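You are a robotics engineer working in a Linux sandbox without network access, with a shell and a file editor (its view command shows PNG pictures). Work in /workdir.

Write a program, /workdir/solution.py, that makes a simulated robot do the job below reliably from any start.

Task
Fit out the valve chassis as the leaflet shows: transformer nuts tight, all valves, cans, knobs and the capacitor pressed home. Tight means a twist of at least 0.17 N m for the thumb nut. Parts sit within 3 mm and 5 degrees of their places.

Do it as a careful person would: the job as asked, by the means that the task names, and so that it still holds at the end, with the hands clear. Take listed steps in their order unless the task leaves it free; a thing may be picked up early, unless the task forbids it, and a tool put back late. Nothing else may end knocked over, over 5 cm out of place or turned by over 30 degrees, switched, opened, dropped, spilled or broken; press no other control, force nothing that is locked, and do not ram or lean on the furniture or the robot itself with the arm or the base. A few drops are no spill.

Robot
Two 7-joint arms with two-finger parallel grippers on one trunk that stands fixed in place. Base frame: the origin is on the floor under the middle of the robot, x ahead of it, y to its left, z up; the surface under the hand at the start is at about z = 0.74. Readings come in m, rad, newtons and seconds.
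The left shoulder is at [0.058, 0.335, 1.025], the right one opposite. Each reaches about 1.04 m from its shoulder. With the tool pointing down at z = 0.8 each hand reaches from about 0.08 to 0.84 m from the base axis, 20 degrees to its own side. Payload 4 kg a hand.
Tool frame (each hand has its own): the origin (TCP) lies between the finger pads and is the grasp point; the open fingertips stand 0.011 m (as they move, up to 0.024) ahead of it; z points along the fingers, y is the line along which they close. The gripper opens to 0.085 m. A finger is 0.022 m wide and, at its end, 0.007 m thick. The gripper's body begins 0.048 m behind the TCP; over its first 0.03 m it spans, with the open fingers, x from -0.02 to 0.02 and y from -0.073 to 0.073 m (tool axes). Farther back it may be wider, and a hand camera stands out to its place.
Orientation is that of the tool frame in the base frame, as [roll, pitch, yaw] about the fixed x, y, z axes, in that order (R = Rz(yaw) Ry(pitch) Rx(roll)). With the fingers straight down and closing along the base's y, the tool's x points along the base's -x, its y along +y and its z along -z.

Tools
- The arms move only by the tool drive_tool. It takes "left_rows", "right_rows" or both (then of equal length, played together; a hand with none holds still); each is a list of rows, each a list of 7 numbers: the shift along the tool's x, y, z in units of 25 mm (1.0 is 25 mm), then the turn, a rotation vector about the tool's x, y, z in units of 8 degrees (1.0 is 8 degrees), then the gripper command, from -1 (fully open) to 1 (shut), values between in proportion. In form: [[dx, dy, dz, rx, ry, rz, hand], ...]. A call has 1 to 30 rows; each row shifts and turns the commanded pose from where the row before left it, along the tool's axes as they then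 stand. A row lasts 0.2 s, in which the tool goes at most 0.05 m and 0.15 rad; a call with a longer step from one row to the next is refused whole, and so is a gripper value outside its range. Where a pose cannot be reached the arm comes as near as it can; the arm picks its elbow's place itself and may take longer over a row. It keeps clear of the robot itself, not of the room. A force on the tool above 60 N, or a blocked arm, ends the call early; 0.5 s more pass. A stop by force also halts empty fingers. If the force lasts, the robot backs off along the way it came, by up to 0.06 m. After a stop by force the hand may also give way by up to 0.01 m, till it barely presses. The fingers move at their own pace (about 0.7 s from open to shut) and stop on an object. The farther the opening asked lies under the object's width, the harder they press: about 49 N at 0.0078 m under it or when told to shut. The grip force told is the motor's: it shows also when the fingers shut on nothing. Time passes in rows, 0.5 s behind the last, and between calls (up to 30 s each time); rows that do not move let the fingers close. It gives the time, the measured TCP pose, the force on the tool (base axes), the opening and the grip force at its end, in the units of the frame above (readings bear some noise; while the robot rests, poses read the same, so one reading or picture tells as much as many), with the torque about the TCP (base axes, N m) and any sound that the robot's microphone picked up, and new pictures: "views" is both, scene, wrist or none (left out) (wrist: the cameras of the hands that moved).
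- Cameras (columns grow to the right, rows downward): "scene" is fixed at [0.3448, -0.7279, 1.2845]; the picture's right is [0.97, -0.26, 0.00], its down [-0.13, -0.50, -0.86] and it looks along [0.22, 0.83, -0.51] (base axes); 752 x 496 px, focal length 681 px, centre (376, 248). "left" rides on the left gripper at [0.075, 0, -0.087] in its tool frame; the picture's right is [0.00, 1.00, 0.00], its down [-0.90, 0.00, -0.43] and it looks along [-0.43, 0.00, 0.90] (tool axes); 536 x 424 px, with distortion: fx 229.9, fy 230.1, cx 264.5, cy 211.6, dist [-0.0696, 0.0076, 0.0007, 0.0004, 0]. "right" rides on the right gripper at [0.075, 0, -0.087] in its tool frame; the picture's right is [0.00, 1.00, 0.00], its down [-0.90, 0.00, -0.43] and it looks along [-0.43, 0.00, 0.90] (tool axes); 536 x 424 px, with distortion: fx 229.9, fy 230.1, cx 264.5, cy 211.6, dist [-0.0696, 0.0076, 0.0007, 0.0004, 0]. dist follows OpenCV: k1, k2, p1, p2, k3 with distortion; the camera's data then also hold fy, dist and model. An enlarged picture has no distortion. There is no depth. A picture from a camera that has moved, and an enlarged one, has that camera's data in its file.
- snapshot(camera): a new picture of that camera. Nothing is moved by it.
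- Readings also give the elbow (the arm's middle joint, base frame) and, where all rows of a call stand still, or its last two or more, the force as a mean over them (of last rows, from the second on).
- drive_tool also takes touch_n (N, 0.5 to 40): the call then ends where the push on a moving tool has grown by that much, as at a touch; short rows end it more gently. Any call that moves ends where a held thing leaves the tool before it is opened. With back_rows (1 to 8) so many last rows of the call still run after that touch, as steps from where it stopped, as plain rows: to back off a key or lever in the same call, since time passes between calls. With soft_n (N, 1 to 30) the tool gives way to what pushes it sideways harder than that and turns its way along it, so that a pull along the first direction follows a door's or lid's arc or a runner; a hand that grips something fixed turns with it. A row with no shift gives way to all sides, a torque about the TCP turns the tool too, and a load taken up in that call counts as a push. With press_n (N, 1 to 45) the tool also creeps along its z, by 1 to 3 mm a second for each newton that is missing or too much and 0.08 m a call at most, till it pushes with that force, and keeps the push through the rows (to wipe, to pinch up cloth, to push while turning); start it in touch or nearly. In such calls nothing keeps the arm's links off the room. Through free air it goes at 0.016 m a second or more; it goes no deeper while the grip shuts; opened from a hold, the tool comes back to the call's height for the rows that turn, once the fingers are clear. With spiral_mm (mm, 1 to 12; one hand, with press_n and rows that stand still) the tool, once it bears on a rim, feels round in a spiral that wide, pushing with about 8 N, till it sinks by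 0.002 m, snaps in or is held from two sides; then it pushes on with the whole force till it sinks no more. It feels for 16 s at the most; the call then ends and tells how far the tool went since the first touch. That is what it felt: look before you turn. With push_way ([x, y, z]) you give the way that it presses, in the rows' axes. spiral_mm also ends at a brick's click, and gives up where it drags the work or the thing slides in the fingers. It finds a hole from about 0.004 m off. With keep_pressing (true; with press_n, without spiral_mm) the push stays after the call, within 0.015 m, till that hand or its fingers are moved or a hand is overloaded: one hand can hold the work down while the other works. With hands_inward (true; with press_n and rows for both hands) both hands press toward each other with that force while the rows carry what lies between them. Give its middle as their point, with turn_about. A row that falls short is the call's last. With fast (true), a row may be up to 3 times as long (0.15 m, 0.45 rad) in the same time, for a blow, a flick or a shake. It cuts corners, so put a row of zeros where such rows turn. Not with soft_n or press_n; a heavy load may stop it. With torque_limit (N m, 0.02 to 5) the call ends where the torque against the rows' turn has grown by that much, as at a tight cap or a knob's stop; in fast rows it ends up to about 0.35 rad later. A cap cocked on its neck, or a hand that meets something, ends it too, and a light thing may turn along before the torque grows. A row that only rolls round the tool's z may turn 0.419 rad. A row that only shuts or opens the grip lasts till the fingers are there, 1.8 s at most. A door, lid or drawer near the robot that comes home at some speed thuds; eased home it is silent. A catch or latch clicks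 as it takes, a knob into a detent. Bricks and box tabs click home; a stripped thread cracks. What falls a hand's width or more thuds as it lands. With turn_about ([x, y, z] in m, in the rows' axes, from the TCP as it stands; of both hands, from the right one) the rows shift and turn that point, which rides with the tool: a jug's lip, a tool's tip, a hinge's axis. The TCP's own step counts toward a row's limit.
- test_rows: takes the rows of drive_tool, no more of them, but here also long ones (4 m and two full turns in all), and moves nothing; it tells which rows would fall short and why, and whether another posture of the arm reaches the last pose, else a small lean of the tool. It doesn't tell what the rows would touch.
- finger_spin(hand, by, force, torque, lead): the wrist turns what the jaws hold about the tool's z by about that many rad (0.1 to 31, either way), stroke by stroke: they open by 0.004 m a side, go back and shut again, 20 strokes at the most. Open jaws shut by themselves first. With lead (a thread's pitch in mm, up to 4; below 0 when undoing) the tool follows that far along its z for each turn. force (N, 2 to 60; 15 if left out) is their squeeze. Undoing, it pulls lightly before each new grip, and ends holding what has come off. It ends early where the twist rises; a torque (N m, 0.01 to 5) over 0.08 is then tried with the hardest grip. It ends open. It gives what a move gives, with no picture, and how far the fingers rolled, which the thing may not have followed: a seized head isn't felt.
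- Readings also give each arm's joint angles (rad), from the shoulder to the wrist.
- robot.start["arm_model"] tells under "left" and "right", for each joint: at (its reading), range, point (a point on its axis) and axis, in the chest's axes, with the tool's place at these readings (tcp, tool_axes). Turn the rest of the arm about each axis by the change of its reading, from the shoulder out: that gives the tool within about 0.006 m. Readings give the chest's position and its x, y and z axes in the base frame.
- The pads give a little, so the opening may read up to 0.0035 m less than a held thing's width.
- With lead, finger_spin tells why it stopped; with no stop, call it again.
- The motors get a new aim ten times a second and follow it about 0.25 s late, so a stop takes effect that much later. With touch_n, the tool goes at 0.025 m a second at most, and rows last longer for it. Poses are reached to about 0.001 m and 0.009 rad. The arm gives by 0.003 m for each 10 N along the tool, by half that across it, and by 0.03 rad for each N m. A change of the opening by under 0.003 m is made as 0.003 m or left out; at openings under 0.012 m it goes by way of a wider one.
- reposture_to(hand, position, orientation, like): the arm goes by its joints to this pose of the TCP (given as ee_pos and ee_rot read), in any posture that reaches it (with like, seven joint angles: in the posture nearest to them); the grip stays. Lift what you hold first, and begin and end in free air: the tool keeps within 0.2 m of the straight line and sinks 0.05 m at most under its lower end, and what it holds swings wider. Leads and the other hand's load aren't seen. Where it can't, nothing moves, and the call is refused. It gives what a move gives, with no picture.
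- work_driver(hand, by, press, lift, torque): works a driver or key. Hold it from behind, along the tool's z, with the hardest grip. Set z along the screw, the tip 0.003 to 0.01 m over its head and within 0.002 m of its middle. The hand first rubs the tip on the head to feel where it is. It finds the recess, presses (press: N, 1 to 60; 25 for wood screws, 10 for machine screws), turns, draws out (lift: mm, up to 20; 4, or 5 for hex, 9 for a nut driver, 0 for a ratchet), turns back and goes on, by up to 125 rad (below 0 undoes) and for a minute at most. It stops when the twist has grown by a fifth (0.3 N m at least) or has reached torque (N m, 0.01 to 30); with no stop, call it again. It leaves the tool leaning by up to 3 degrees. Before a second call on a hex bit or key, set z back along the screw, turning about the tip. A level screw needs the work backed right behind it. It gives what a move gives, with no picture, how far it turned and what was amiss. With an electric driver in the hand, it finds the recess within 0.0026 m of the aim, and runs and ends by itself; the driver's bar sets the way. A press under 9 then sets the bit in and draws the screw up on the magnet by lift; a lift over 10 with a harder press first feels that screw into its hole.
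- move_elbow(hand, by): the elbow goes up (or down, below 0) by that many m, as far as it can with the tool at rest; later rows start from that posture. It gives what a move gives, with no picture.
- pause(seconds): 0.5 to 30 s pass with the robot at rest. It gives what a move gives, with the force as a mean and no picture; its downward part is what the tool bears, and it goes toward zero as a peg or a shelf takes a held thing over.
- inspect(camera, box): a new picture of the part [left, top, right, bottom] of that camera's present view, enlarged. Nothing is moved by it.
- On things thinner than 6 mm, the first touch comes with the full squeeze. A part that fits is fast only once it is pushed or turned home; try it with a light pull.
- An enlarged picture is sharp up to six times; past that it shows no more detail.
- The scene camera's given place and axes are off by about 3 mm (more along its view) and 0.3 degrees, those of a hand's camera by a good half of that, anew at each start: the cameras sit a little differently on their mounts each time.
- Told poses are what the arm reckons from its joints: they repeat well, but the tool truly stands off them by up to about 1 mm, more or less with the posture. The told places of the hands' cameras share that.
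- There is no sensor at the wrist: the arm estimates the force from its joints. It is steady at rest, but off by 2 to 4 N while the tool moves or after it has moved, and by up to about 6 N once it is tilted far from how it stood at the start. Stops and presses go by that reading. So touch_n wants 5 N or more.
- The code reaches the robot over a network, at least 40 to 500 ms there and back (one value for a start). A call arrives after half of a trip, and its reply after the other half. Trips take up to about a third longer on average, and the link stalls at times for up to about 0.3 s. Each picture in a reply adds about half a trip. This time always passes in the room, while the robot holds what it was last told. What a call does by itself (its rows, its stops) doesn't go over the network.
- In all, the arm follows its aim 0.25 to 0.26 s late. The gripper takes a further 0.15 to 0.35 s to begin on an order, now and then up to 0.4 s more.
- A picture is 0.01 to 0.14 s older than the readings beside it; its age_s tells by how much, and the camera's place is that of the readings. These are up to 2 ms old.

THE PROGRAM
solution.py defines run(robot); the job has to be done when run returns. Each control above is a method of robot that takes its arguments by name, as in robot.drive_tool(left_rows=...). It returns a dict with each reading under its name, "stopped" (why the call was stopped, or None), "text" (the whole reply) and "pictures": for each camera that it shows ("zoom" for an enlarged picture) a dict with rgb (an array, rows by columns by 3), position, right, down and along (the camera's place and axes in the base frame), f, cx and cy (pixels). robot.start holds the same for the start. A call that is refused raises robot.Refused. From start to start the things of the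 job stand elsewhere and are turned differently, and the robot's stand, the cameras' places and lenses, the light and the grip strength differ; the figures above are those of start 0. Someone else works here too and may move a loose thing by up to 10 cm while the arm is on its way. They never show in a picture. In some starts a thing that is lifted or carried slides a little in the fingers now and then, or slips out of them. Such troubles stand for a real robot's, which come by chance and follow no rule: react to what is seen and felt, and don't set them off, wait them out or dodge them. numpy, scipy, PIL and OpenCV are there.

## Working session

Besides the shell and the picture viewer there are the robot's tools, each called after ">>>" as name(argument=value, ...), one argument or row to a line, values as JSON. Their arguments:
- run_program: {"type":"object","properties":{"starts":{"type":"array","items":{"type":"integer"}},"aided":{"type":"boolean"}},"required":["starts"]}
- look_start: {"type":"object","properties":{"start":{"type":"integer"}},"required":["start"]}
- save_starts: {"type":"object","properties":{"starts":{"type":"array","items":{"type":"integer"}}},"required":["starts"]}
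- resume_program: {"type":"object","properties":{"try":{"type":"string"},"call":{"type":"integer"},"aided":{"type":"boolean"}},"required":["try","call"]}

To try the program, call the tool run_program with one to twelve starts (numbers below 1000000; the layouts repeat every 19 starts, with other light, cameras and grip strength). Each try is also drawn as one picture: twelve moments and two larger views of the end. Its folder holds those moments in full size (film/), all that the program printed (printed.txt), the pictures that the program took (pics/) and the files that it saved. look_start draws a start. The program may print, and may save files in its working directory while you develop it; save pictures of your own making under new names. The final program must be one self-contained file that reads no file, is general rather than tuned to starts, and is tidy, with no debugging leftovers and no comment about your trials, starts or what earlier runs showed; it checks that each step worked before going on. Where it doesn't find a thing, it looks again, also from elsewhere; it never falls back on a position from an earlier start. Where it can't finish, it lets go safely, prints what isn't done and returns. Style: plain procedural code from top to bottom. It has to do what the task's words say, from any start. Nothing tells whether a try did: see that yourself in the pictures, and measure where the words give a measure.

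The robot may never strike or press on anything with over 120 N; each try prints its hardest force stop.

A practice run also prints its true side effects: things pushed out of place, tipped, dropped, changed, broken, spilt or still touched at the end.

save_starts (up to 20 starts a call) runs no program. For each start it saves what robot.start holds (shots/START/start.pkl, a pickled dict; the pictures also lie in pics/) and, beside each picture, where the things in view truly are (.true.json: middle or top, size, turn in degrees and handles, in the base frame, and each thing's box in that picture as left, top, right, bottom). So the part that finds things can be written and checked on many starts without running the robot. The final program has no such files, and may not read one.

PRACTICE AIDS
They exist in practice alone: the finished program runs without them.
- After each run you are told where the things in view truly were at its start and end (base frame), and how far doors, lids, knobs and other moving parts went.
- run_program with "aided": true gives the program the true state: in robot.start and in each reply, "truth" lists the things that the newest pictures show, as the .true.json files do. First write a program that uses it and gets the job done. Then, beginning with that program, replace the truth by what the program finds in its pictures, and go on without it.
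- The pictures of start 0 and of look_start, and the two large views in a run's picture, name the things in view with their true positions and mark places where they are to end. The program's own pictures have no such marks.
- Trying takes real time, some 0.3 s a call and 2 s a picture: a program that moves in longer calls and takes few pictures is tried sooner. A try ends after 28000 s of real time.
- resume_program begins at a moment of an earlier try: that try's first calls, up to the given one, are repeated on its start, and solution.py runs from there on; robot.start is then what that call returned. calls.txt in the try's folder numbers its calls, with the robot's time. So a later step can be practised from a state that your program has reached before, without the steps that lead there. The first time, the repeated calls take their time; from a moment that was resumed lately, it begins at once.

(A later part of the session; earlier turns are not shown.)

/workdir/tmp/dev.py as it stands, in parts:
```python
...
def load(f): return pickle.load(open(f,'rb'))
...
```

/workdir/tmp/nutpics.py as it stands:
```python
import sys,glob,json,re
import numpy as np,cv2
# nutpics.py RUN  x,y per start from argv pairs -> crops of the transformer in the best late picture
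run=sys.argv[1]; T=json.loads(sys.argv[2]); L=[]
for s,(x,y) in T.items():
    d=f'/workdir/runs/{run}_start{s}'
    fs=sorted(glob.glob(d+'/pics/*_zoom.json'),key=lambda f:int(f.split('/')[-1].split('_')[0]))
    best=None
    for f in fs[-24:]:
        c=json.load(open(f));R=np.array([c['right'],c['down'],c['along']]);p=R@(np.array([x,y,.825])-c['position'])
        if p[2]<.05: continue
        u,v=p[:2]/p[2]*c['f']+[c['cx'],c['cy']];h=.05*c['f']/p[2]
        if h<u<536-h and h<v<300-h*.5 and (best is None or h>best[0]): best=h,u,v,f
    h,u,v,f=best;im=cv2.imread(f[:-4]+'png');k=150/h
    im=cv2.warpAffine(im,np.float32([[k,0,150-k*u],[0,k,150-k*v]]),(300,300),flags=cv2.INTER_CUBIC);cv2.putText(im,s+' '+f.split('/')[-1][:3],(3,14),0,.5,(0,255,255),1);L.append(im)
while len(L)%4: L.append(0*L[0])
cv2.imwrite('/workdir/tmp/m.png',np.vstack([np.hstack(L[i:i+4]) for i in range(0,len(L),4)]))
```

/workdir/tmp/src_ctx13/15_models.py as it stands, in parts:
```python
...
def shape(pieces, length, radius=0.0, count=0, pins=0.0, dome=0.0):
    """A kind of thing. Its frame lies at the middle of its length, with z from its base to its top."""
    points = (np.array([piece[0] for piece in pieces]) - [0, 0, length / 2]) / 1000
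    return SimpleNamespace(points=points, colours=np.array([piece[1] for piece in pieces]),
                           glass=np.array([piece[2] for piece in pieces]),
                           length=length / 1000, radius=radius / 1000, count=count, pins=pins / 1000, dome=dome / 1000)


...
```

View /workdir/runs/043_start404/film.png

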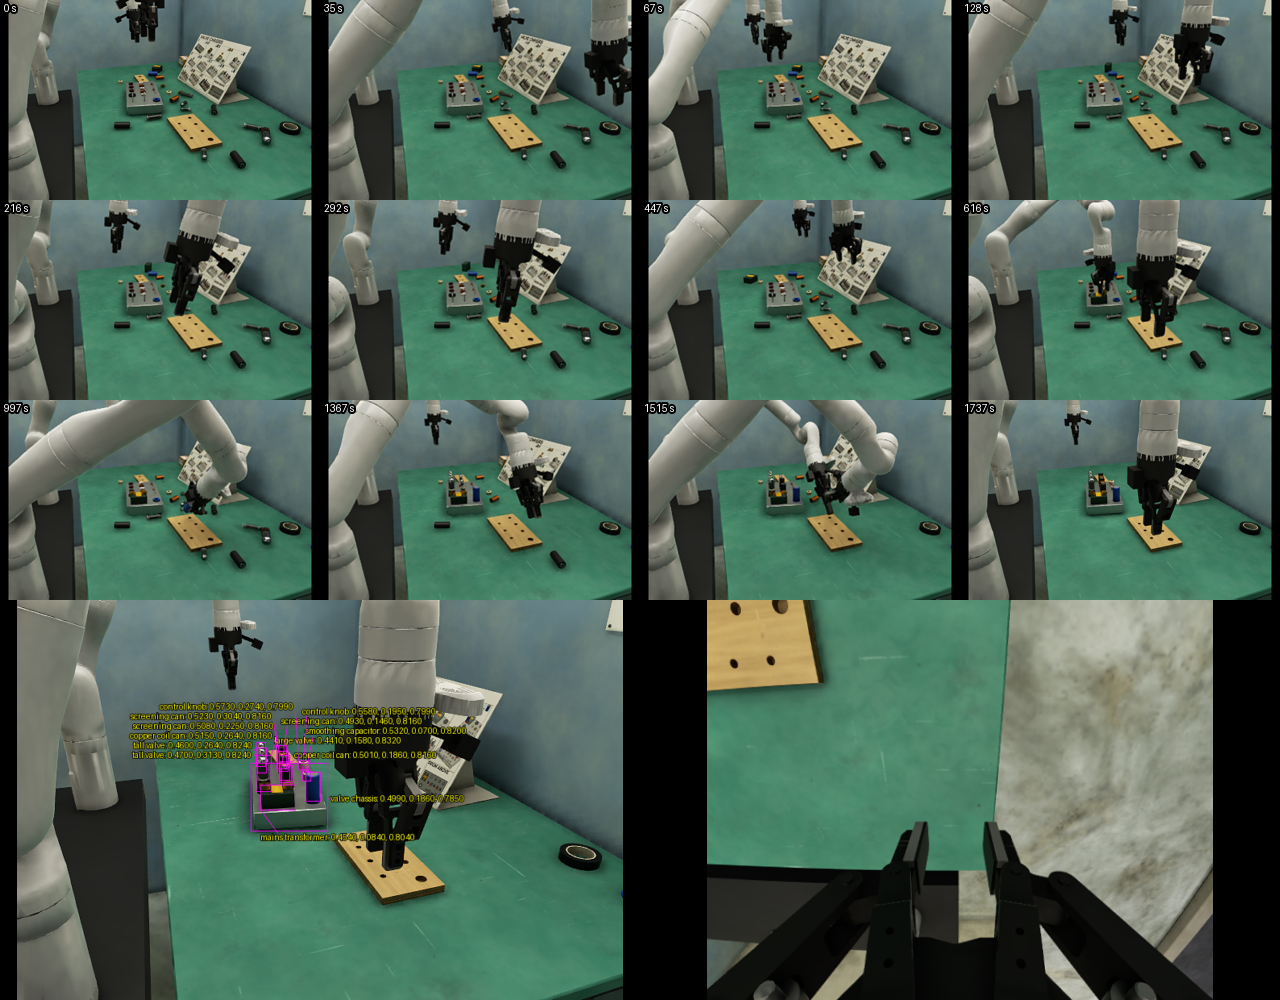

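```bash
cd /workdir && python3 tmp/nutpics.py 043 '{"400":[0.384,0.184],"401":[0.617,0.207],"402":[0.7,0.094],"403":[0.534,0.17],"404":[0.454,0.084],"405":[0.413,0.056],"406":[0.407,0.222],"407":[0.615,0.108],"408":[0.6,0.207],"409":[0.376,0.055],"410":[0.506,0.224],"411":[0.682,0.11]}' && cp tmp/m.png tmp/nuts043.png
python3 - <<'E'
import cv2,glob,json,numpy as np
C={400:(.494,.169),401:(.59,.1),402:(.647,-.003),403:(.432,.127),404:(.499,.186),405:(.519,.024),406:(.514,.19),407:(.59,0),408:(.558,.105),409:(.466,.119),410:(.528,.115),411:(.572,.131)}
L=[]
for s,(x,y) in C.items():
    d=f'/workdir/runs/043_start{s}'
    f=sorted(glob.glob(d+'/film/11_*.png'))[0]
    im=cv2.imread(f)
    cs=sorted(glob.glob(d+'/pics/*scene.json'))
    c=json.load(open(cs[0])) if cs else json.load(open('/workdir/start0/pics/000_scene.json'))
    R=np.array([c['right'],c['down'],c['along']]);p=R@(np.array([x,y,.80])-c['position'])
    u,v=p[:2]/p[2]*c['f']+[c['cx'],c['cy']]
    k=2.0*im.shape[1]/752 and 2.0
    print(s,im.shape,len(cs),round(u),round(v))
    o=cv2.warpAffine(im,np.float32([[k,0,230-k*u],[0,k,150-k*v]]),(460,300),flags=cv2.INTER_CUBIC);cv2.putText(o,str(s),(3,14),0,.5,(0,255,255),1);L.append(o)
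cv2.imwrite('/workdir/tmp/end043.png',np.vstack([np.hstack(L[i:i+3]) for i in range(0,12,3)]))
E
```

```text
400 (400, 640, 3) 1 344 236
401 (400, 640, 3) 1 385 210
402 (400, 640, 3) 1 337 228
403 (400, 640, 3) 1 509 305
404 (400, 640, 3) 1 332 222
405 (400, 640, 3) 1 323 224
406 (400, 640, 3) 1 250 277
407 (400, 640, 3) 1 317 264
408 (400, 640, 3) 1 290 272
409 (400, 640, 3) 1 236 247
410 (400, 640, 3) 1 329 253
411 (400, 640, 3) 1 381 266Traceback (most recent call last):
  File "/workdir/tmp/nutpics.py", line 14, in <module>
    h,u,v,f=best;im=cv2.imread(f[:-4]+'png');k=150/h
    ^^^^^^^
TypeError: cannot unpack non-iterable NoneType object
```

```bash
cd /workdir && ls runs/043_start402/pics | tail -20; python3 - <<'E'
import sys,glob,json,re
import numpy as np,cv2
T={"400":[0.384,0.184],"401":[0.617,0.207],"402":[0.7,0.094],"403":[0.534,0.17],"404":[0.454,0.084],"405":[0.413,0.056],"406":[0.407,0.222],"407":[0.615,0.108],"408":[0.6,0.207],"409":[0.376,0.055],"410":[0.506,0.224],"411":[0.682,0.11]}
L=[]
for s,(x,y) in T.items():
    d=f'/workdir/runs/043_start{s}'
    spins=[int(l.split()[0]) for l in open(d+'/calls.txt') if 'finger_spin' in l]
    fs=sorted(glob.glob(d+'/pics/*_zoom.json'),key=lambda f:int(f.split('/')[-1].split('_')[0]))
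    best=None
    for f in fs:
        n=int(f.split('/')[-1].split('_')[0])
        if n<=spins[-1]+1: continue
        c=json.load(open(f));R=np.array([c['right'],c['down'],c['along']]);p=R@(np.array([x,y,.825])-c['position'])
        if p[2]<.05: continue
        u,v=p[:2]/p[2]*c['f']+[c['cx'],c['cy']];h=.05*c['f']/p[2]
        if h*.7<u<536-h*.7 and h*.7<v<300-h*.5 and (best is None or h>best[0]): best=h,u,v,f
    print(s,spins,best)
    if best is None: L.append(np.zeros((300,300,3),np.uint8)); continue
    h,u,v,f=best;im=cv2.imread(f[:-4]+'png');k=150/h
    im=cv2.warpAffine(im,np.float32([[k,0,150-k*u],[0,k,150-k*v]]),(300,300),flags=cv2.INTER_CUBIC);cv2.putText(im,s+' '+f.split('/')[-1][:3],(3,14),0,.5,(0,255,255),1);L.append(im)
cv2.imwrite('/workdir/tmp/m.png',np.vstack([np.hstack(L[i:i+4]) for i in range(0,len(L),4)]))
E
```

```text
546_zoom.json
546_zoom.png
547_zoom.json
547_zoom.png
549_zoom.json
549_zoom.png
550_zoom.json
550_zoom.png
552_zoom.json
552_zoom.png
553_zoom.json
553_zoom.png
556_zoom.json
556_zoom.png
562_zoom.json
562_zoom.png
573_zoom.json
573_zoom.png
579_zoom.json
579_zoom.png
400 [66, 67, 68, 95, 96, 97] (np.float64(76.0556594133482), np.float64(296.87753402069615), np.float64(218.82931641839787), '/workdir/runs/043_start400/pics/109_zoom.json')
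401 [64, 65, 66, 83, 84, 85] (np.float64(67.57604774831728), np.float64(273.34211927317693), np.float64(262.90126011026), '/workdir/runs/043_start401/pics/093_zoom.json')
402 [64, 65, 66, 82, 83, 84] (np.float64(85.54060944320267), np.float64(229.1528297362226), np.float64(177.76682427604055), '/workdir/runs/043_start402/pics/185_zoom.json')
403 [64, 65, 66, 83, 84, 85] (np.float64(69.61437701950469), np.float64(244.99482954166226), np.float64(264.9081545467876), '/workdir/runs/043_start403/pics/096_zoom.json')
404 [237, 238, 240, 257, 258, 259] (np.float64(78.54995631946727), np.float64(242.5663561989497), np.float64(205.1800908598325), '/workdir/runs/043_start404/pics/288_zoom.json')
405 [66, 67, 68, 119, 120, 122] (np.float64(90.12017007596683), np.float64(206.23472876783566), np.float64(122.59802710696533), '/workdir/runs/043_start405/pics/442_zoom.json')
406 [63, 64, 65, 83, 84, 85] (np.float64(75.19376930474057), np.float64(301.6684691207484), np.float64(228.02022677510598), '/workdir/runs/043_start406/pics/096_zoom.json')
407 [64, 65, 67, 83, 84, 86] (np.float64(68.5868207694658), np.float64(341.9646473029538), np.float64(161.5235195837326), '/workdir/runs/043_start407/pics/128_zoom.json')
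408 [66, 67, 69, 86, 87, 89] (np.float64(66.13719121017829), np.float64(71.30237394723775), np.float64(173.0569492236438), '/workdir/runs/043_start408/pics/428_zoom.json')
409 [97, 98, 99, 117, 118, 119] (np.float64(79.16676419340666), np.float64(263.0099404469973), np.float64(199.98350344264855), '/workdir/runs/043_start409/pics/131_zoom.json')
410 [64, 65, 67, 84, 85, 87] (np.float64(88.71111426971203), np.float64(369.04131929575084), np.float64(163.87753758204633), '/workdir/runs/043_start410/pics/401_zoom.json')
411 [66, 67, 68, 84, 85, 87] (np.float64(82.17646659805426), np.float64(215.57158933823985), np.float64(216.64837744354813), '/workdir/runs/043_start411/pics/243_zoom.json')
```

View /workdir/tmp/m.png

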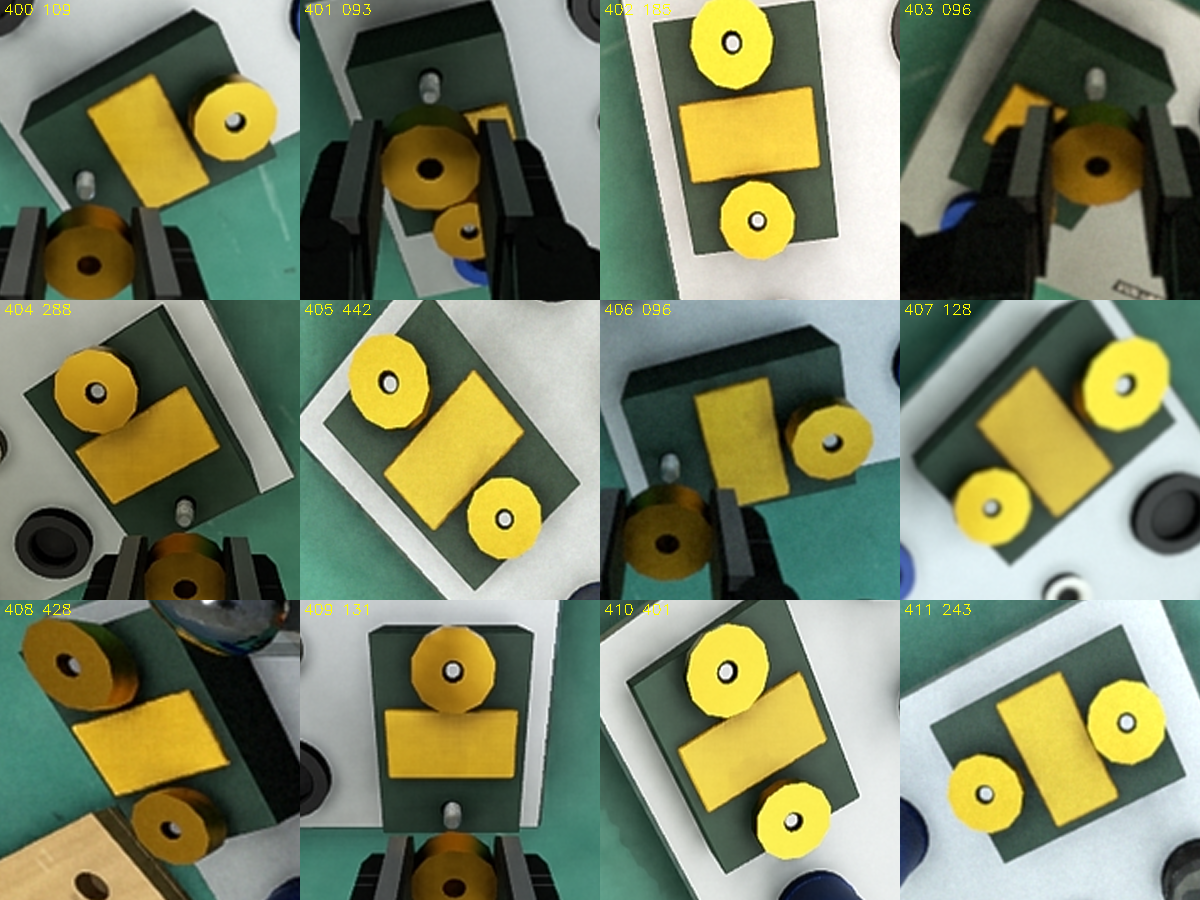

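```bash
cd /workdir && python3 - <<'E'
import sys,glob,json,re
import numpy as np,cv2
T={"400":[0.384,0.184],"401":[0.617,0.207],"403":[0.534,0.17],"404":[0.454,0.084],"406":[0.407,0.222],"409":[0.376,0.055]}
L=[]
for s,(x,y) in T.items():
    d=f'/workdir/runs/043_start{s}'
    spins=[int(l.split()[0]) for l in open(d+'/calls.txt') if 'finger_spin' in l]
    fs=sorted(glob.glob(d+'/pics/*_zoom.json'),key=lambda f:int(f.split('/')[-1].split('_')[0]))
    best=None
    for f in fs:
        n=int(f.split('/')[-1].split('_')[0])
        if n<=spins[-1]+45: continue
        c=json.load(open(f));R=np.array([c['right'],c['down'],c['along']]);p=R@(np.array([x,y,.825])-c['position'])
        if p[2]<.05: continue
        u,v=p[:2]/p[2]*c['f']+[c['cx'],c['cy']];h=.05*c['f']/p[2]
        if h*.7<u<536-h*.7 and h*.7<v<300-h*.5 and (best is None or h>best[0]): best=h,u,v,f
    print(s,spins,best)
    if best is None: L.append(np.zeros((300,300,3),np.uint8)); continue
    h,u,v,f=best;im=cv2.imread(f[:-4]+'png');k=150/h
    im=cv2.warpAffine(im,np.float32([[k,0,150-k*u],[0,k,150-k*v]]),(300,300),flags=cv2.INTER_CUBIC);cv2.putText(im,s+' '+f.split('/')[-1][:3],(3,14),0,.5,(0,255,255),1);L.append(im)
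cv2.imwrite('/workdir/tmp/m.png',np.vstack([np.hstack(L[i:i+3]) for i in range(0,len(L),3)]))
L=[]
for s in (402,405,406,407,409,410,411):
    im=cv2.imread(f'/workdir/runs/043_start{s}/film.png')[600:1000]
    f=sorted(glob.glob(f'/workdir/runs/043_start{s}/film/11_*.png'))[0]
    o=cv2.imread(f); cv2.putText(o,str(s),(3,30),0,.6,(0,255,255),1);L.append(o)
L.append(0*L[0])
cv2.imwrite('/workdir/tmp/end043.png',np.vstack([np.hstack(L[i:i+2]) for i in range(0,8,2)]))
E
```

```text
400 [66, 67, 68, 95, 96, 97] (np.float64(48.44232030196455), np.float64(200.38221404019987), np.float64(247.6270905231926), '/workdir/runs/043_start400/pics/323_zoom.json')
401 [64, 65, 66, 83, 84, 85] (np.float64(61.11508104749078), np.float64(78.62840283292354), np.float64(220.27360304397038), '/workdir/runs/043_start401/pics/438_zoom.json')
403 [64, 65, 66, 83, 84, 85] (np.float64(65.08661142188), np.float64(74.76899535982363), np.float64(86.06202353231944), '/workdir/runs/043_start403/pics/196_zoom.json')
404 [237, 238, 240, 257, 258, 259] (np.float64(65.13709312872217), np.float64(356.74654435449565), np.float64(85.10691078322714), '/workdir/runs/043_start404/pics/370_zoom.json')
406 [63, 64, 65, 83, 84, 85] (np.float64(70.18344649289827), np.float64(207.27215194209876), np.float64(142.89776460720645), '/workdir/runs/043_start406/pics/134_zoom.json')
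409 [97, 98, 99, 117, 118, 119] (np.float64(54.35428684421459), np.float64(345.36124699421265), np.float64(213.9327736058031), '/workdir/runs/043_start409/pics/199_zoom.json')
```

View /workdir/tmp/m.png

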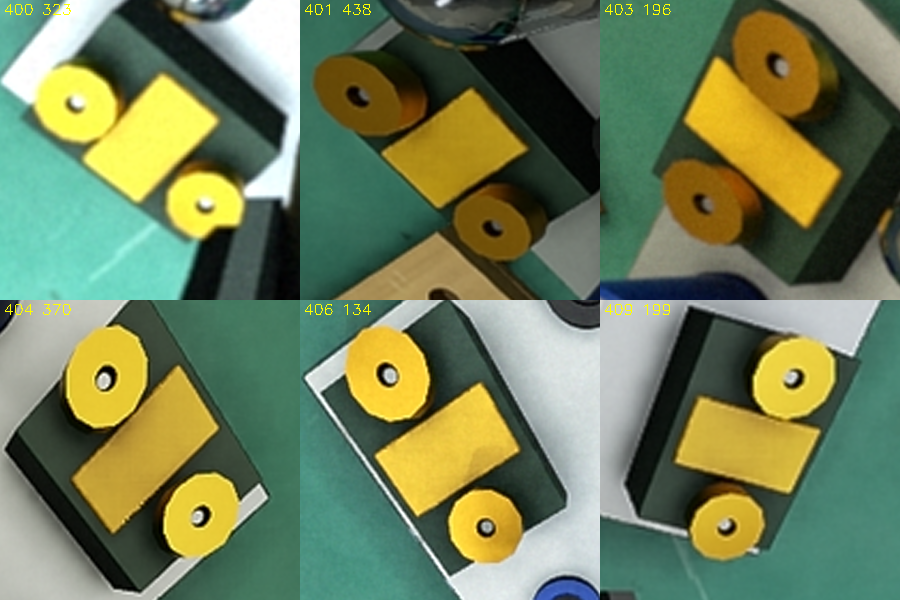

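View /workdir/tmp/end043.png

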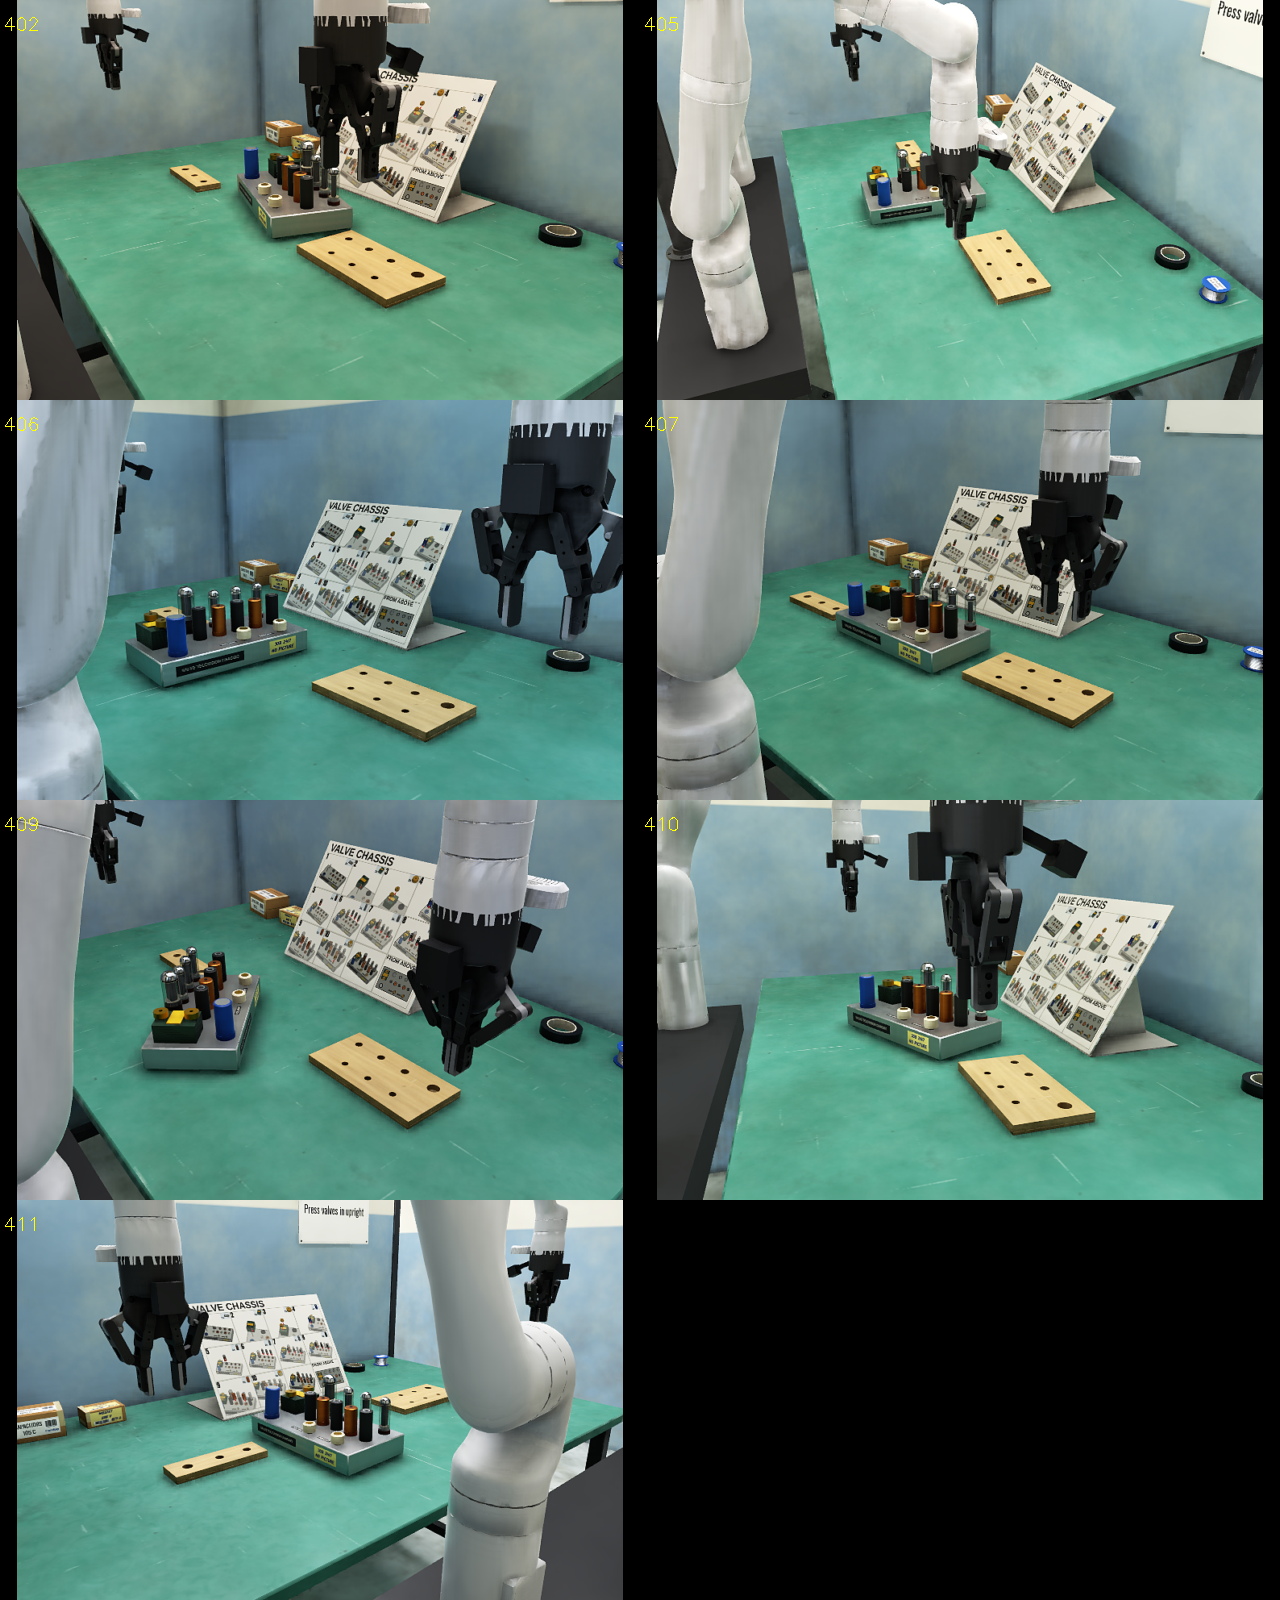

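```bash
cd /workdir && sed -n 1,235p runs/043_start404/calls.txt | awk '{printf "%s:%s:%s ",$1,$2,substr($4,1,6)} NR%12==0{print ""}'; echo; cat runs/043_start404/printed.txt; cat exp/dev.py | head -80
```

```text
1:4.7:drive_ 2:5.4:inspec 3:6.1:inspec 4:9.1:drive_ 5:9.6:inspec 6:10.2:inspec 7:13.0:drive_ 8:13.5:inspec 9:14.2:inspec 10:17.0:drive_ 11:17.4:inspec 12:18.1:inspec 
13:20.2:drive_ 14:20.7:inspec 15:21.4:inspec 16:24.2:drive_ 17:24.6:inspec 18:25.3:inspec 19:28.3:drive_ 20:28.8:inspec 21:29.4:inspec 22:32.3:drive_ 23:32.8:inspec 24:33.5:inspec 
25:35.3:drive_ 26:35.7:inspec 27:36.4:inspec 28:46.6:drive_ 29:47.1:inspec 30:54.0:drive_ 31:54.5:inspec 32:59.9:drive_ 33:60.4:inspec 34:67.2:drive_ 35:67.7:inspec 36:96.8:drive_ 
37:97.2:inspec 38:99.8:drive_ 39:102.1:drive_ 40:104.5:drive_ 41:106.7:drive_ 42:108.8:drive_ 43:113.7:drive_ 44:114.2:inspec 45:114.9:inspec 46:117.5:drive_ 47:117.9:inspec 48:118.6:inspec 
49:120.4:drive_ 50:120.8:inspec 51:121.5:inspec 52:123.5:drive_ 53:124.0:inspec 54:124.7:inspec 55:127.2:drive_ 56:127.7:inspec 57:128.4:inspec 58:131.2:drive_ 59:131.7:inspec 60:132.4:inspec 
61:135.4:drive_ 62:135.9:inspec 63:136.7:inspec 64:139.7:drive_ 65:140.1:inspec 66:140.8:inspec 67:142.9:drive_ 68:143.4:inspec 69:144.1:inspec 70:178.2:drive_ 71:178.7:inspec 72:183.8:drive_ 
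73:184.3:inspec 74:191.7:drive_ 75:192.1:inspec 76:192.8:inspec 77:195.8:drive_ 78:196.3:inspec 79:197.0:inspec 80:200.0:drive_ 81:200.4:inspec 82:201.2:inspec 83:204.0:drive_ 84:204.4:inspec 
85:205.1:inspec 86:208.0:drive_ 87:208.4:inspec 88:209.1:inspec 89:211.9:drive_ 90:212.4:inspec 91:213.0:inspec 92:216.1:drive_ 93:216.5:inspec 94:217.2:inspec 95:220.0:drive_ 96:220.4:inspec 
97:221.2:inspec 98:224.1:drive_ 99:224.6:inspec 100:225.2:inspec 101:249.8:drive_ 102:250.3:inspec 103:253.6:drive_ 104:254.1:inspec 105:256.6:drive_ 106:258.9:drive_ 107:261.0:drive_ 108:263.2:drive_ 
109:265.8:drive_ 110:268.9:drive_ 111:269.4:inspec 112:270.0:inspec 113:273.0:drive_ 114:273.5:inspec 115:274.1:inspec 116:276.9:drive_ 117:277.4:inspec 118:278.1:inspec 119:280.1:drive_ 120:280.6:inspec 
121:281.3:inspec 122:283.5:drive_ 123:284.0:inspec 124:284.7:inspec 125:287.5:drive_ 126:287.9:inspec 127:288.6:inspec 128:291.6:drive_ 129:292.1:inspec 130:292.8:inspec 131:295.6:drive_ 132:296.1:inspec 
133:296.8:inspec 134:298.8:drive_ 135:299.3:inspec 136:300.0:inspec 137:329.4:drive_ 138:329.9:inspec 139:336.9:drive_ 140:337.3:inspec 141:339.8:drive_ 142:342.3:drive_ 143:344.5:drive_ 144:347.5:drive_ 
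145:353.9:drive_ 146:356.8:drive_ 147:358.4:drive_ 148:360.4:drive_ 149:365.2:drive_ 150:365.7:inspec 151:366.4:inspec 152:369.6:drive_ 153:370.1:inspec 154:370.7:inspec 155:373.4:drive_ 156:373.9:inspec 
157:374.6:inspec 158:377.4:drive_ 159:377.9:inspec 160:378.6:inspec 161:381.1:drive_ 162:381.6:inspec 163:382.3:inspec 164:384.4:drive_ 165:384.9:inspec 166:385.6:inspec 167:387.9:drive_ 168:388.3:inspec 
169:389.0:inspec 170:392.1:drive_ 171:392.6:inspec 172:393.2:inspec 173:396.1:drive_ 174:396.6:inspec 175:397.2:inspec 176:422.6:drive_ 177:423.2:inspec 178:426.4:drive_ 179:428.8:drive_ 180:431.1:drive_ 
181:433.2:drive_ 182:435.1:drive_ 183:438.9:drive_ 184:439.4:inspec 185:440.1:inspec 186:443.1:drive_ 187:443.6:inspec 188:444.3:inspec 189:447.2:drive_ 190:447.7:inspec 191:448.4:inspec 192:450.6:drive_ 
193:451.0:inspec 194:451.7:inspec 195:454.6:drive_ 196:455.0:inspec 197:455.7:inspec 198:458.5:drive_ 199:459.0:inspec 200:459.7:inspec 201:462.8:drive_ 202:463.2:inspec 203:463.9:inspec 204:466.7:drive_ 
205:467.2:inspec 206:467.9:inspec 207:469.9:drive_ 208:470.4:inspec 209:471.1:inspec 210:502.2:drive_ 211:502.9:inspec 212:506.1:drive_ 213:508.5:drive_ 214:510.7:drive_ 215:512.9:drive_ 216:517.1:drive_ 
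217:517.6:inspec 218:519.8:drive_ 219:521.0:drive_ 220:524.8:drive_ 221:526.1:drive_ 222:527.9:drive_ 223:530.6:drive_ 224:531.0:inspec 225:533.0:drive_ 226:535.3:drive_ 227:537.1:drive_ 228:539.2:drive_ 
229:542.1:drive_ 230:542.6:inspec 231:544.0:drive_ 232:545.1:drive_ 233:547.1:drive_ 234:548.7:drive_ 235:550.1:drive_ 
Setback: the transformer slipped out of the fingers.
Setback: there is no room for the fingers round the transformer.
Setback: the transformer slipped out of the fingers.
Setback: the transformer had to be tipped over.
Setback: the transformer slipped out of the fingers.

# ================= development harness
import os,pickle,time,traceback,json
np.set_printoptions(suppress=True,linewidth=250,precision=4,legacy='1.25')
START=int(os.getcwd().rsplit('start',1)[1].split('_')[0]) if 'start' in os.getcwd() else 0
CFG=json.load(open('/workdir/exp/cfg.json'))
MINE=CFG.get(str(START),CFG.get('all',{}))
if 'steps' in MINE: STEPS=[STEPS[i] for i in MINE['steps']]
if 'weak' in MINE: GRIP_SHARE=MINE['weak']
if 'slant' in MINE: PRESS_SLANT=MINE['slant']
LOG=open('log.txt','w');T0=time.time();JOB=[None]
DROPPED=set();_rs=np.random.RandomState(START);PLAN=[('hand_over' if _rs.rand()<.3 else 'approach',_rs.uniform(.35,1.1)) for _ in range(18)]
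def log(*a): print(*a,file=LOG,flush=True)
BASE={'stopped','text','time_s','truth','pictures','chest position','chest axes'}|{h+k for h in HANDS for k in ('_ee_pos','_ee_rot','_force','_wrist_torque','_width','_grip_force','_joint angles','_elbow')}
class Spy:
    def __init__(s,r): s.r=r;s.start=r.start;s.Refused=r.Refused;s.n=0;s.last=r.start
    def __getattr__(s,name):
        def call(**k):
            fn='>'.join(f.name for f in traceback.extract_stack()[:-1] if f.name in OURS and f.name not in('run','drive','glide','send','fit_part','call','install'))
            job=JOB[0];drop=None
            if name=='drive_tool' and MINE.get('drops') and job and 'travel' in fn and len(job.fitted) not in DROPPED:
                phase,frac=PLAN[len(job.fitted)];h=[h for h in HANDS if job.hold[h] and h+'_rows' in k]
                if h and (phase in fn or 'approach' in fn):
                    h=h[0];DROPPED.add(len(job.fitted));rows=k[h+'_rows'];cut=max(int(frac*len(rows))-2,0);g=1-2*(s.last[h+'_width']+.014)/.085
                    for a in [a for a in k if a.endswith('t_rows')]: k[a]=(k[a]+[[0]*6+k[a][-1][6:]]*4)[:cut+4]
                    k[h+'_rows']=k[h+'_rows'][:cut]+[r[:6]+[max(g,-1)] for r in k[h+'_rows'][cut:]];drop=h;log('--- INJECTED DROP',fn,cut,len(rows))
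            try: r=getattr(s.r,name)(**k);s.n+=1
            except s.Refused as e: log('REFUSED',name,fn,e);raise
            if drop: r['stopped']='the held thing left the tool'
            if name=='inspect':
                pickle.dump(dict(r['pictures']['zoom'],hand=k['camera'],fn=fn),open(f'pic{s.n:03d}.pkl','wb'));log(s.n,fn,'PIC',k['camera']);r.get('truth') and pickle.dump(r['truth'],open(f'truth{s.n:03d}.pkl','wb'));return r
            hs=[h for h in HANDS if h+'_rows' in k or k.get('hand')==h];opt={a:b for a,b in k.items() if 'rows' not in a and a not in('views','push_way','hand')}
            log(s.n,round(r['time_s'],1),fn,name[:5],max([len(k[a]) for a in k if a.endswith('t_rows')]+[0]),opt or '',*[f"{h[0].upper()} {np.array(r[h+'_ee_pos'])} F{r[h+'_force']} w{r[h+'_width']} g{r[h+'_grip_force']} J{np.round(r[h+'_joint angles'],2)}" for h in hs],
                ('STOP '+r['stopped'][-70:]) if r['stopped'] else '',{a:r[a] for a in r if a not in BASE and 'allow' not in a and 'mean' not in a} or '')
            s.last=r;return r
        return call
OURS={n for n,f in list(globals().items()) if callable(f) and getattr(f,'__module__',None)==run.__module__}
def state(job): return {k:v for k,v in job.__dict__.items() if k not in('robot','now')}
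def wrap(name,before=None,after=None):
    f=globals()[name]
    def w(*a,**k):
        if before: before(*a,**k)
        r=f(*a,**k)
        if after: after(r,*a,**k)
        return r
    globals()[name]=w
def brief(p): return f"{p.kind} {p.centre} ax{np.round(p.axes[:,2],2)} fit {p.fit:.2f}"
def b_fit(job,kind,place):
    JOB[0]=job
    log('=== STEP',len(job.fitted),kind,'call',job.robot.n,'real',round(time.time()-T0));d=state(job);d['views']=[];pickle.dump(d,open(f'state{job.robot.n:03d}.pkl','wb'))
wrap('fit_part',b_fit)
def a_survey(r,job):
    log('chassis',job.chassis.centre,np.degrees(turn_vector(job.chassis.axes)[2]),'mount',job.mount,'wall',job.wall,[(f.kind,round(f.fit,2)) for f in job.furniture]);[log('  ',brief(p)) for p in job.loose]
    pickle.dump(state(job),open(f'survey{job.robot.n:03d}.pkl','wb'))
wrap('survey',None,a_survey)
wrap('find_parts',lambda job,views:setattr(job,'views',views))
wrap('look_closely',lambda job,hand,p:log('  before',brief(p)),lambda r,job,hand,p:log('  after ',brief(p)))
wrap('pick',None,lambda p,job,*a:log('  picked',p.hand,'cost',round(p.cost,1),'way',round(p.way.cost,1),'aside',p.aside,'hold',brief(p.hold),'recv',p.receiving and brief(p.receiving)))
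wrap('approach',None,lambda r,job,*a:log('  home',r[0],'chassis',job.chassis.centre,round(np.degrees(turn_vector(job.chassis.axes)[2]),2)))
_Ti=Trouble.__init__
Trouble.__init__=lambda s,m:(log('!!! TROUBLE',m),_Ti(s,m))[1]
if 'load' in MINE:
    _survey=survey
    def survey(job):
        if MINE.get('load'):
            job.__dict__.update(pickle.load(open(MINE.pop('load'),'rb')));job.aim={h:pose_of(job,h) for h in HANDS}
        else: _survey(job)
if MINE.get('capsize'):
    _fp=fit_part;TODO=dict(MINE['capsize']);_bs=base_shows
    def fit_part(job,kind,place):
        global base_shows
        if TODO.get(kind):
            TODO[kind]-=1;parts=[p for p in job.loose if p.kind==kind];p=next((p for p in parts if capsized(p)),parts[0]);p.axes=flipped(p).axes;log('--- CAPSIZING',brief(p))
            job.loose=[q for q in job.loose if q.kind!=kind or q is p];base_shows=lambda *a:not _bs(*a)
        elif kind in TODO and any(capsized(p) or p.axes[2,2]<-.5 for p in job.loose if p.kind==kind): job.loose=[q for q in job.loose if q.kind!=kind or capsized(q) or q.axes[2,2]<-.5]
        try: _fp(job,kind,place)
        finally: base_shows=_bs
if MINE.get('loose'):
    _ph=press_home
    def press_home(job,hand,home):
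```

```bash
cd /workdir && cat src/20_arm.py
```

```text
# ---------------------------------------------------------------- arms

def pose_of(job, hand):
    return np.array(job.now[hand + "_ee_pos"]), Rotation.from_euler("xyz", job.now[hand + "_ee_rot"]).as_matrix()


def apart(a, b):
    """The distance and the angle between two poses."""
    return np.linalg.norm(a[0] - b[0]), np.arccos(np.clip((np.trace(a[1].T @ b[1]) - 1) / 2, -1, 1))


def alike(a, b, distance, angle):
    """Whether two poses lie within this distance and angle of each other."""
    return np.less(apart(a, b), (distance, angle)).all()


def shifted(pose, by):
    return pose[0] + by, pose[1]


def backed_off(pose, distance):
    return shifted(pose, -distance * pose[1][:, 2])


def posture(hand, pose):
    """Stretch, wrist bend, wrist roll and forward tilt of the upper arm at a pose, with the elbow uppermost."""
    reach = pose[0] - WRIST_BACK * pose[1][:, 2] - SHOULDER[hand]
    stretch = np.linalg.norm(reach)
    line, span = reach / stretch, min(max(stretch, 0.12), UPPER_ARM + FOREARM - 1e-4)
    along = (UPPER_ARM ** 2 - FOREARM ** 2 + span ** 2) / (2 * span)
    elbow = along * line + np.sqrt(UPPER_ARM ** 2 - along ** 2) * unit(UP - line * line[2])
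    x, y, z = unit(reach - elbow) @ pose[1]
    return stretch, np.arctan2(np.hypot(x, y), z), np.arctan2(-y, x), np.arccos(line[2]) - np.arccos(along / UPPER_ARM)


def off_trunk(hand, pose):
    """How far the wrist keeps from the trunk's middle and from the other shoulder."""
    x, y, _ = backed_off(pose, WRIST_BACK)[0]
    return np.hypot(x - SHOULDER[hand][0], max(y * SIDE[hand], 0))


def strain(hand, *poses):
    """0 for easy poses, growing toward the arm's limits; above 1 they are not to be used."""
    limits = [max((stretch - 0.68) / (MAX_STRETCH - 0.68), (0.34 - stretch) / 0.06, (bend - 1.7) / 0.25,
                  (0.7 - bend) / 0.35, (abs(roll) - 2.4) / 0.45, (0.38 - tilt) / 0.2)
              for stretch, bend, roll, tilt in (posture(hand, pose) for pose in poses)]
    return max(0.0, *limits, *[(0.22 - off_trunk(hand, pose)) / 0.06 for pose in poses])


def within_reach(hand, pose, kind=None):
    """The pose, drawn in toward the shoulder if the arm, holding a part of this kind, would be overstretched."""
    reach = pose[0] - WRIST_BACK * pose[1][:, 2] - SHOULDER[hand]
    most = LOADED_STRETCH if kind == "transformer" else MAX_STRETCH
    share = min(1.0, np.sqrt(most ** 2 - reach[2] ** 2) / np.linalg.norm(reach[:2]))
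    return shifted(pose, (share - 1) * reach * [1, 1, 0])


@cache
def gripper_points(opening):
    """Points all over the hand at this opening, in the tool frame: one half as boxes with a spacing, then mirrored."""
    gap, tip = 500 * opening, 1000 * tip_ahead(opening)
    boxes = [(-11, 11, gap, gap + 7, tip - 4, tip, 6),
             *[(-11, 11, gap, gap + 10.4 + 0.4 * back, tip - back, tip - back, 7) for back in (7, 13, 20, 27, 34)],
             (-15, 15, gap + 7, gap + 28, tip - 46, tip - 39, 10), (-18, 18, gap + 10, 0.7 * gap + 40, -37, -37, 12),
             (-20, 20, 0, 0.4 * gap + 53, -52, -52, 14), (-20, 20, 0, 73, -75, -75, 14),
             (-55, 100, 0, 18, -83, -83, 18), (-55, 100, 0, 38, -120, -100, 26),
             (-45, 80, 0, 48, -170, -140, 32), (-45, 45, 0, 45, -330, -220, 55)]
    points = []
    for *bounds, spacing in boxes:
        points += product(*[np.linspace(low, high, int(np.ceil((high - low) / spacing)) + 1)
                            for low, high in np.reshape(bounds, (3, 2))])
    return np.vstack([points, np.multiply(points, [1, -1, 1])]) / 1000


def hand_points(pose, opening, hold=None):
    """Points all over the hand, and over what it holds, in the base frame."""
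    points = gripper_points(round(opening, 3))
    if hold:
        points = np.vstack([points, hold.centre + SHAPES[hold.kind].points.reshape(-1, 3)[::3] @ hold.axes.T])
    return pose[0] + points @ pose[1].T


def hand_solids(job, hand, pose):
    """A hand at a pose, with what it holds, as solids."""
    boxes = [((0, 0, -5), (15, 500 * job.now[hand + "_width"] + 28, 29)), ((0, 0, -55), (20, 73, 25)),
             ((22, 0, -125), (78, 48, 45)), ((0, 0, -250), (45, 80))]
    solids = [(pose[0] + pose[1] @ centre / 1000, pose[1], np.array(half) / 1000) for centre, half in boxes]
    return solids + (solids_of(carried(job.hold[hand], pose)) if job.hold[hand] else [])


def obstacles(job, without=None):
    """The solids of all that is known to stand on or round the bench."""
    wall = np.array([0.6, job.wall + 0.5, 1.0]), np.eye(3), np.array([1.0, 0.5, 1.0])
    clutter = np.array([FAR_EDGE + 0.5, 0.0, TABLE]), np.eye(3), np.array([0.5, 1.0, 0.08])
    items = [item for item in fixtures(job) + job.loose if item is not without]
    return [wall, clutter] + [solid for item in items for solid in solids_of(item)]


def room_at(solids, poses, opening, hold=None):
    """The least gap between a hand at these poses and the solids or the bench."""
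    points = np.vstack([hand_points(pose, opening, hold) for pose in poses])
    return min(clearance(points, solids), points[:, 2].min() - TABLE)


def line_to(start, goal, step=0.045):
    """Poses, a row apart, along a straight line."""
    distance, angle = apart(start, goal)
    spin = turn_vector(goal[1] @ start[1].T)
    count = int(np.ceil(max(distance / step, angle / 0.13, 1)))
    return [(start[0] + (goal[0] - start[0]) * share, turn(spin * share) @ start[1])
            for share in np.arange(1, count + 1) / count]


def arc_to(hand, start, goal, roll):
    """Poses, a row apart, with the wrist going straight and rolling, from `roll` on, the way round that it can."""
    lean = swing(start[1][:, 2], goal[1][:, 2])
    twist = turn_vector((turn(lean) @ start[1]).T @ goal[1])[2]
    wrist, last_wrist = backed_off(start, WRIST_BACK)[0], backed_off(goal, WRIST_BACK)[0]

    def at(share):
        axes = turn(lean * share) @ start[1] @ yawed(twist * share)
        return wrist + (last_wrist - wrist) * share + WRIST_BACK * axes[:, 2], axes

    rolls = np.unwrap([roll] + [posture(hand, at(share))[2] for share in np.linspace(0, 1, 9)])
    twist -= 2 * np.pi * np.round(rolls[-1] / (2 * np.pi))
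    fine = [at(share) for share in np.linspace(0, 1, 21)]
    count = int(np.ceil(max(1, *(20 * max(np.divide(apart(a, b), (0.047, 0.14))) for a, b in zip(fine, fine[1:])))))
    return [at(share) for share in np.arange(1, count + 1) / count]


def route(job, hand, goal, other_pose):
    """The lowest way to a pose that keeps the hand and its load clear of everything, the other hand included."""
    start, hold = job.aim[hand], job.hold[hand]
    solids = obstacles(job) + hand_solids(job, OTHER[hand], other_pose)
    opening = max(job.now[hand + "_width"], job.opening[hand])
    roll = SIDE[hand] * job.now[hand + "_joint angles"][6]
    lowest, highest = sorted((start[0][2], goal[0][2]))
    ways = []
    for back, aside in ((0, 0), (0.08, 0), (0, 0.06), (0.16, 0), (0.08, 0.12)):
        for height in (lowest, *(highest + np.array([0, 0.025, 0.05, 0.08, 0.12]))):
            lifts = [np.array([-back * (pose[0][0] > 0.6), aside * SIDE[hand], max(height - pose[0][2], 0)])
                     for pose in (start, goal)]
            first, last = (within_reach(hand, shifted(pose, lift), hold and hold.kind) if lift.any() else pose
                           for pose, lift in zip((start, goal), lifts))
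            across = arc_to(hand, first, last, roll)
            path = line_to(start, first) * (first is not start) + across + line_to(last, goal) * (last is not goal)
            checked = [pose for a, b in zip([start] + path, path) for pose in line_to(a, b, 0.024)
                       if min(np.linalg.norm((pose[0] - end[0])[:2]) for end in (start, goal)) > 0.003]
            ways.append((room_at(solids, [first, last] + checked, opening, hold), path))
            if ways[-1][0] > 0.013:
                return path
    return max(ways, key=lambda way: way[0])[1]


def rows_along(start, poses, opening):
    """Poses as the rows of drive_tool."""
    grip = float(np.clip(1 - 2 * opening / FULL_OPEN, -1, 1))
    rows = []
    for (position, axes), (next_position, next_axes) in zip([start] + poses, poses):
        shift, spin = (next_position - position) @ axes / 0.025, turn_vector(axes.T @ next_axes) / np.radians(8)
        rows.append([*shift.tolist(), *spin.tolist(), grip])
    return rows


def padded(paths):
    count = max(len(poses) for poses in paths.values())
    return {hand: poses + poses[-1:] * (count - len(poses)) for hand, poses in paths.items()}


def drive(job, paths, **options):
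    """Run one hand, or both together, through lists of poses. Tells why they stopped early, if they did."""
    paths = padded(paths)
    rows = {hand + "_rows": rows_along(job.aim[hand], poses, job.opening[hand]) for hand, poses in paths.items()}
    for first in range(0, max(map(len, rows.values())), 30):
        batch = {name: each[first:first + 30] for name, each in rows.items()}
        job.now = job.robot.drive_tool(**batch, views="none", **options)
        if job.now["stopped"]:
            break
    for hand, poses in paths.items():
        measured = pose_of(job, hand)
        distance, angle = apart(poses[-1], measured)
        trust = 1.0 if job.now["stopped"] or "press_n" in options or distance > 0.0025 or angle > 0.02 else 0.3
        job.aim[hand] = (poses[-1][0] + trust * (measured[0] - poses[-1][0]),
                         turn(trust * turn_vector(measured[1] @ poses[-1][1].T)) @ poses[-1][1])
    for hand, hold in job.hold.items():
        if hold and (job.now[hand + "_width"] < 0.008 or "left the tool" in (job.now["stopped"] or "")):
            job.hold[hand] = None
            raise Trouble(f"the {hold.kind} slipped out of the fingers")
    return job.now["stopped"]


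def glide(job, hand, goal, **options):
    """A short straight move; in small steps where it is to end at a touch."""
    return drive(job, {hand: line_to(job.aim[hand], goal, 0.005 if "touch_n" in options else 0.045)}, **options)


def would_meet(job, paths):
    """Whether the two hands would come close to each other if they went their ways together."""
    left, right = padded(paths).values()
    first, second = paths
    return any(clearance(hand_points(a, FULL_OPEN, job.hold[first]), hand_solids(job, second, b)) < 0.03
               for a, b in zip(left[2:-1], right[2:-1]))


def parked(job, hand):
    """A pose out of the other hand's way; on the left it has to keep off the wall."""
    aside = min(job.wall - 0.21, 0.55) if hand == "left" else -0.46
    return np.array([0.44, aside, 0.98]), tool_axes(heading(0), -UP)


def tangled(job, hand):
    joints = np.array(job.now[hand + "_joint angles"])
    return ((joints < LEAST_JOINTS) | (joints > MOST_JOINTS)).any()


def tool_at(job, hand, joints):
    """The tool's pose at these joint angles."""
    model, chest = job.robot.start["arm_model"][hand], np.transpose(job.robot.start["chest axes"])
    position, axes = np.array(model["tcp"]), np.transpose(model["tool_axes"])
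    for point, axis, angle in reversed(list(zip(model["point"], model["axis"], joints - model["at"]))):
        spin = turn(angle * np.array(axis))
        position, axes = point + spin @ (position - point), spin @ axes
    return job.robot.start["chest position"] + chest @ position, chest @ axes


def untangle(job, hand):
    """Bring an arm whose shoulder or wrist has swung over back to its usual posture, in stages, high over the bench."""
    if tangled(job, hand):
        drive(job, {hand: route(job, hand, shifted(parked(job, hand), 0.02 * UP), job.aim[OTHER[hand]])})
    if tangled(job, hand):
        for joints in np.linspace(job.now[hand + "_joint angles"], USUAL_JOINTS, 5)[1:]:
            position, axes = tool_at(job, hand, joints)
            with suppress(job.robot.Refused):
                job.now = job.robot.reposture_to(hand=hand, position=position.tolist(), like=joints.tolist(),
                                                 orientation=Rotation.from_matrix(axes).as_euler("xyz").tolist())
        job.aim[hand] = pose_of(job, hand)


def raise_elbow(job, hand):
    """Bring the elbow of an empty hand back on top, from where it has swung to in the course of the work."""
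    sag = SHOULDER[hand][2] + UPPER_ARM * np.cos(posture(hand, job.aim[hand])[3]) - job.now[hand + "_elbow"][2]
    if sag > 0.02 and not job.hold[hand]:
        with suppress(job.robot.Refused):
            job.now = job.robot.move_elbow(hand=hand, by=float(sag))


def travel(job, goals, slack=0.01):
    """Bring hands to their poses through free air: together, or in the order given where they would meet."""
    for _ in range(3):
        due = [hand for hand, goal in goals.items() if not alike(job.aim[hand], goal, 0.004, 0.03)]
        if not due:
            return
        for hand in due:
            untangle(job, hand)
            raise_elbow(job, hand)
        others = [job.aim[OTHER[due[0]]], goals[due[0]]]
        paths = {hand: route(job, hand, goals[hand], other) for hand, other in zip(due, others)}
        for group in [{hand: paths[hand]} for hand in due] if len(due) == 2 and would_meet(job, paths) else [paths]:
            if drive(job, group):
                raise Trouble("an arm was stopped on its way")
    missed = [goal for hand, goal in goals.items() if apart(job.aim[hand], goal)[0] > slack]
    if missed:
        job.unreached += missed
        raise Trouble("an arm did not get where it should")


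def send(job, hand, goal, slack=0.01):
    """One hand goes to a pose while the other gets out of its way."""
    travel(job, {OTHER[hand]: parked(job, OTHER[hand]), hand: goal}, slack)


def set_grip(job, hand, opening):
    job.opening[hand] = opening
    drive(job, {hand: [job.aim[hand]]})
    return job.now[hand + "_width"]


def let_go(job, hand, slack):
    job.hold[hand] = None
    set_grip(job, hand, min(job.now[hand + "_width"] + slack, FULL_OPEN))
```

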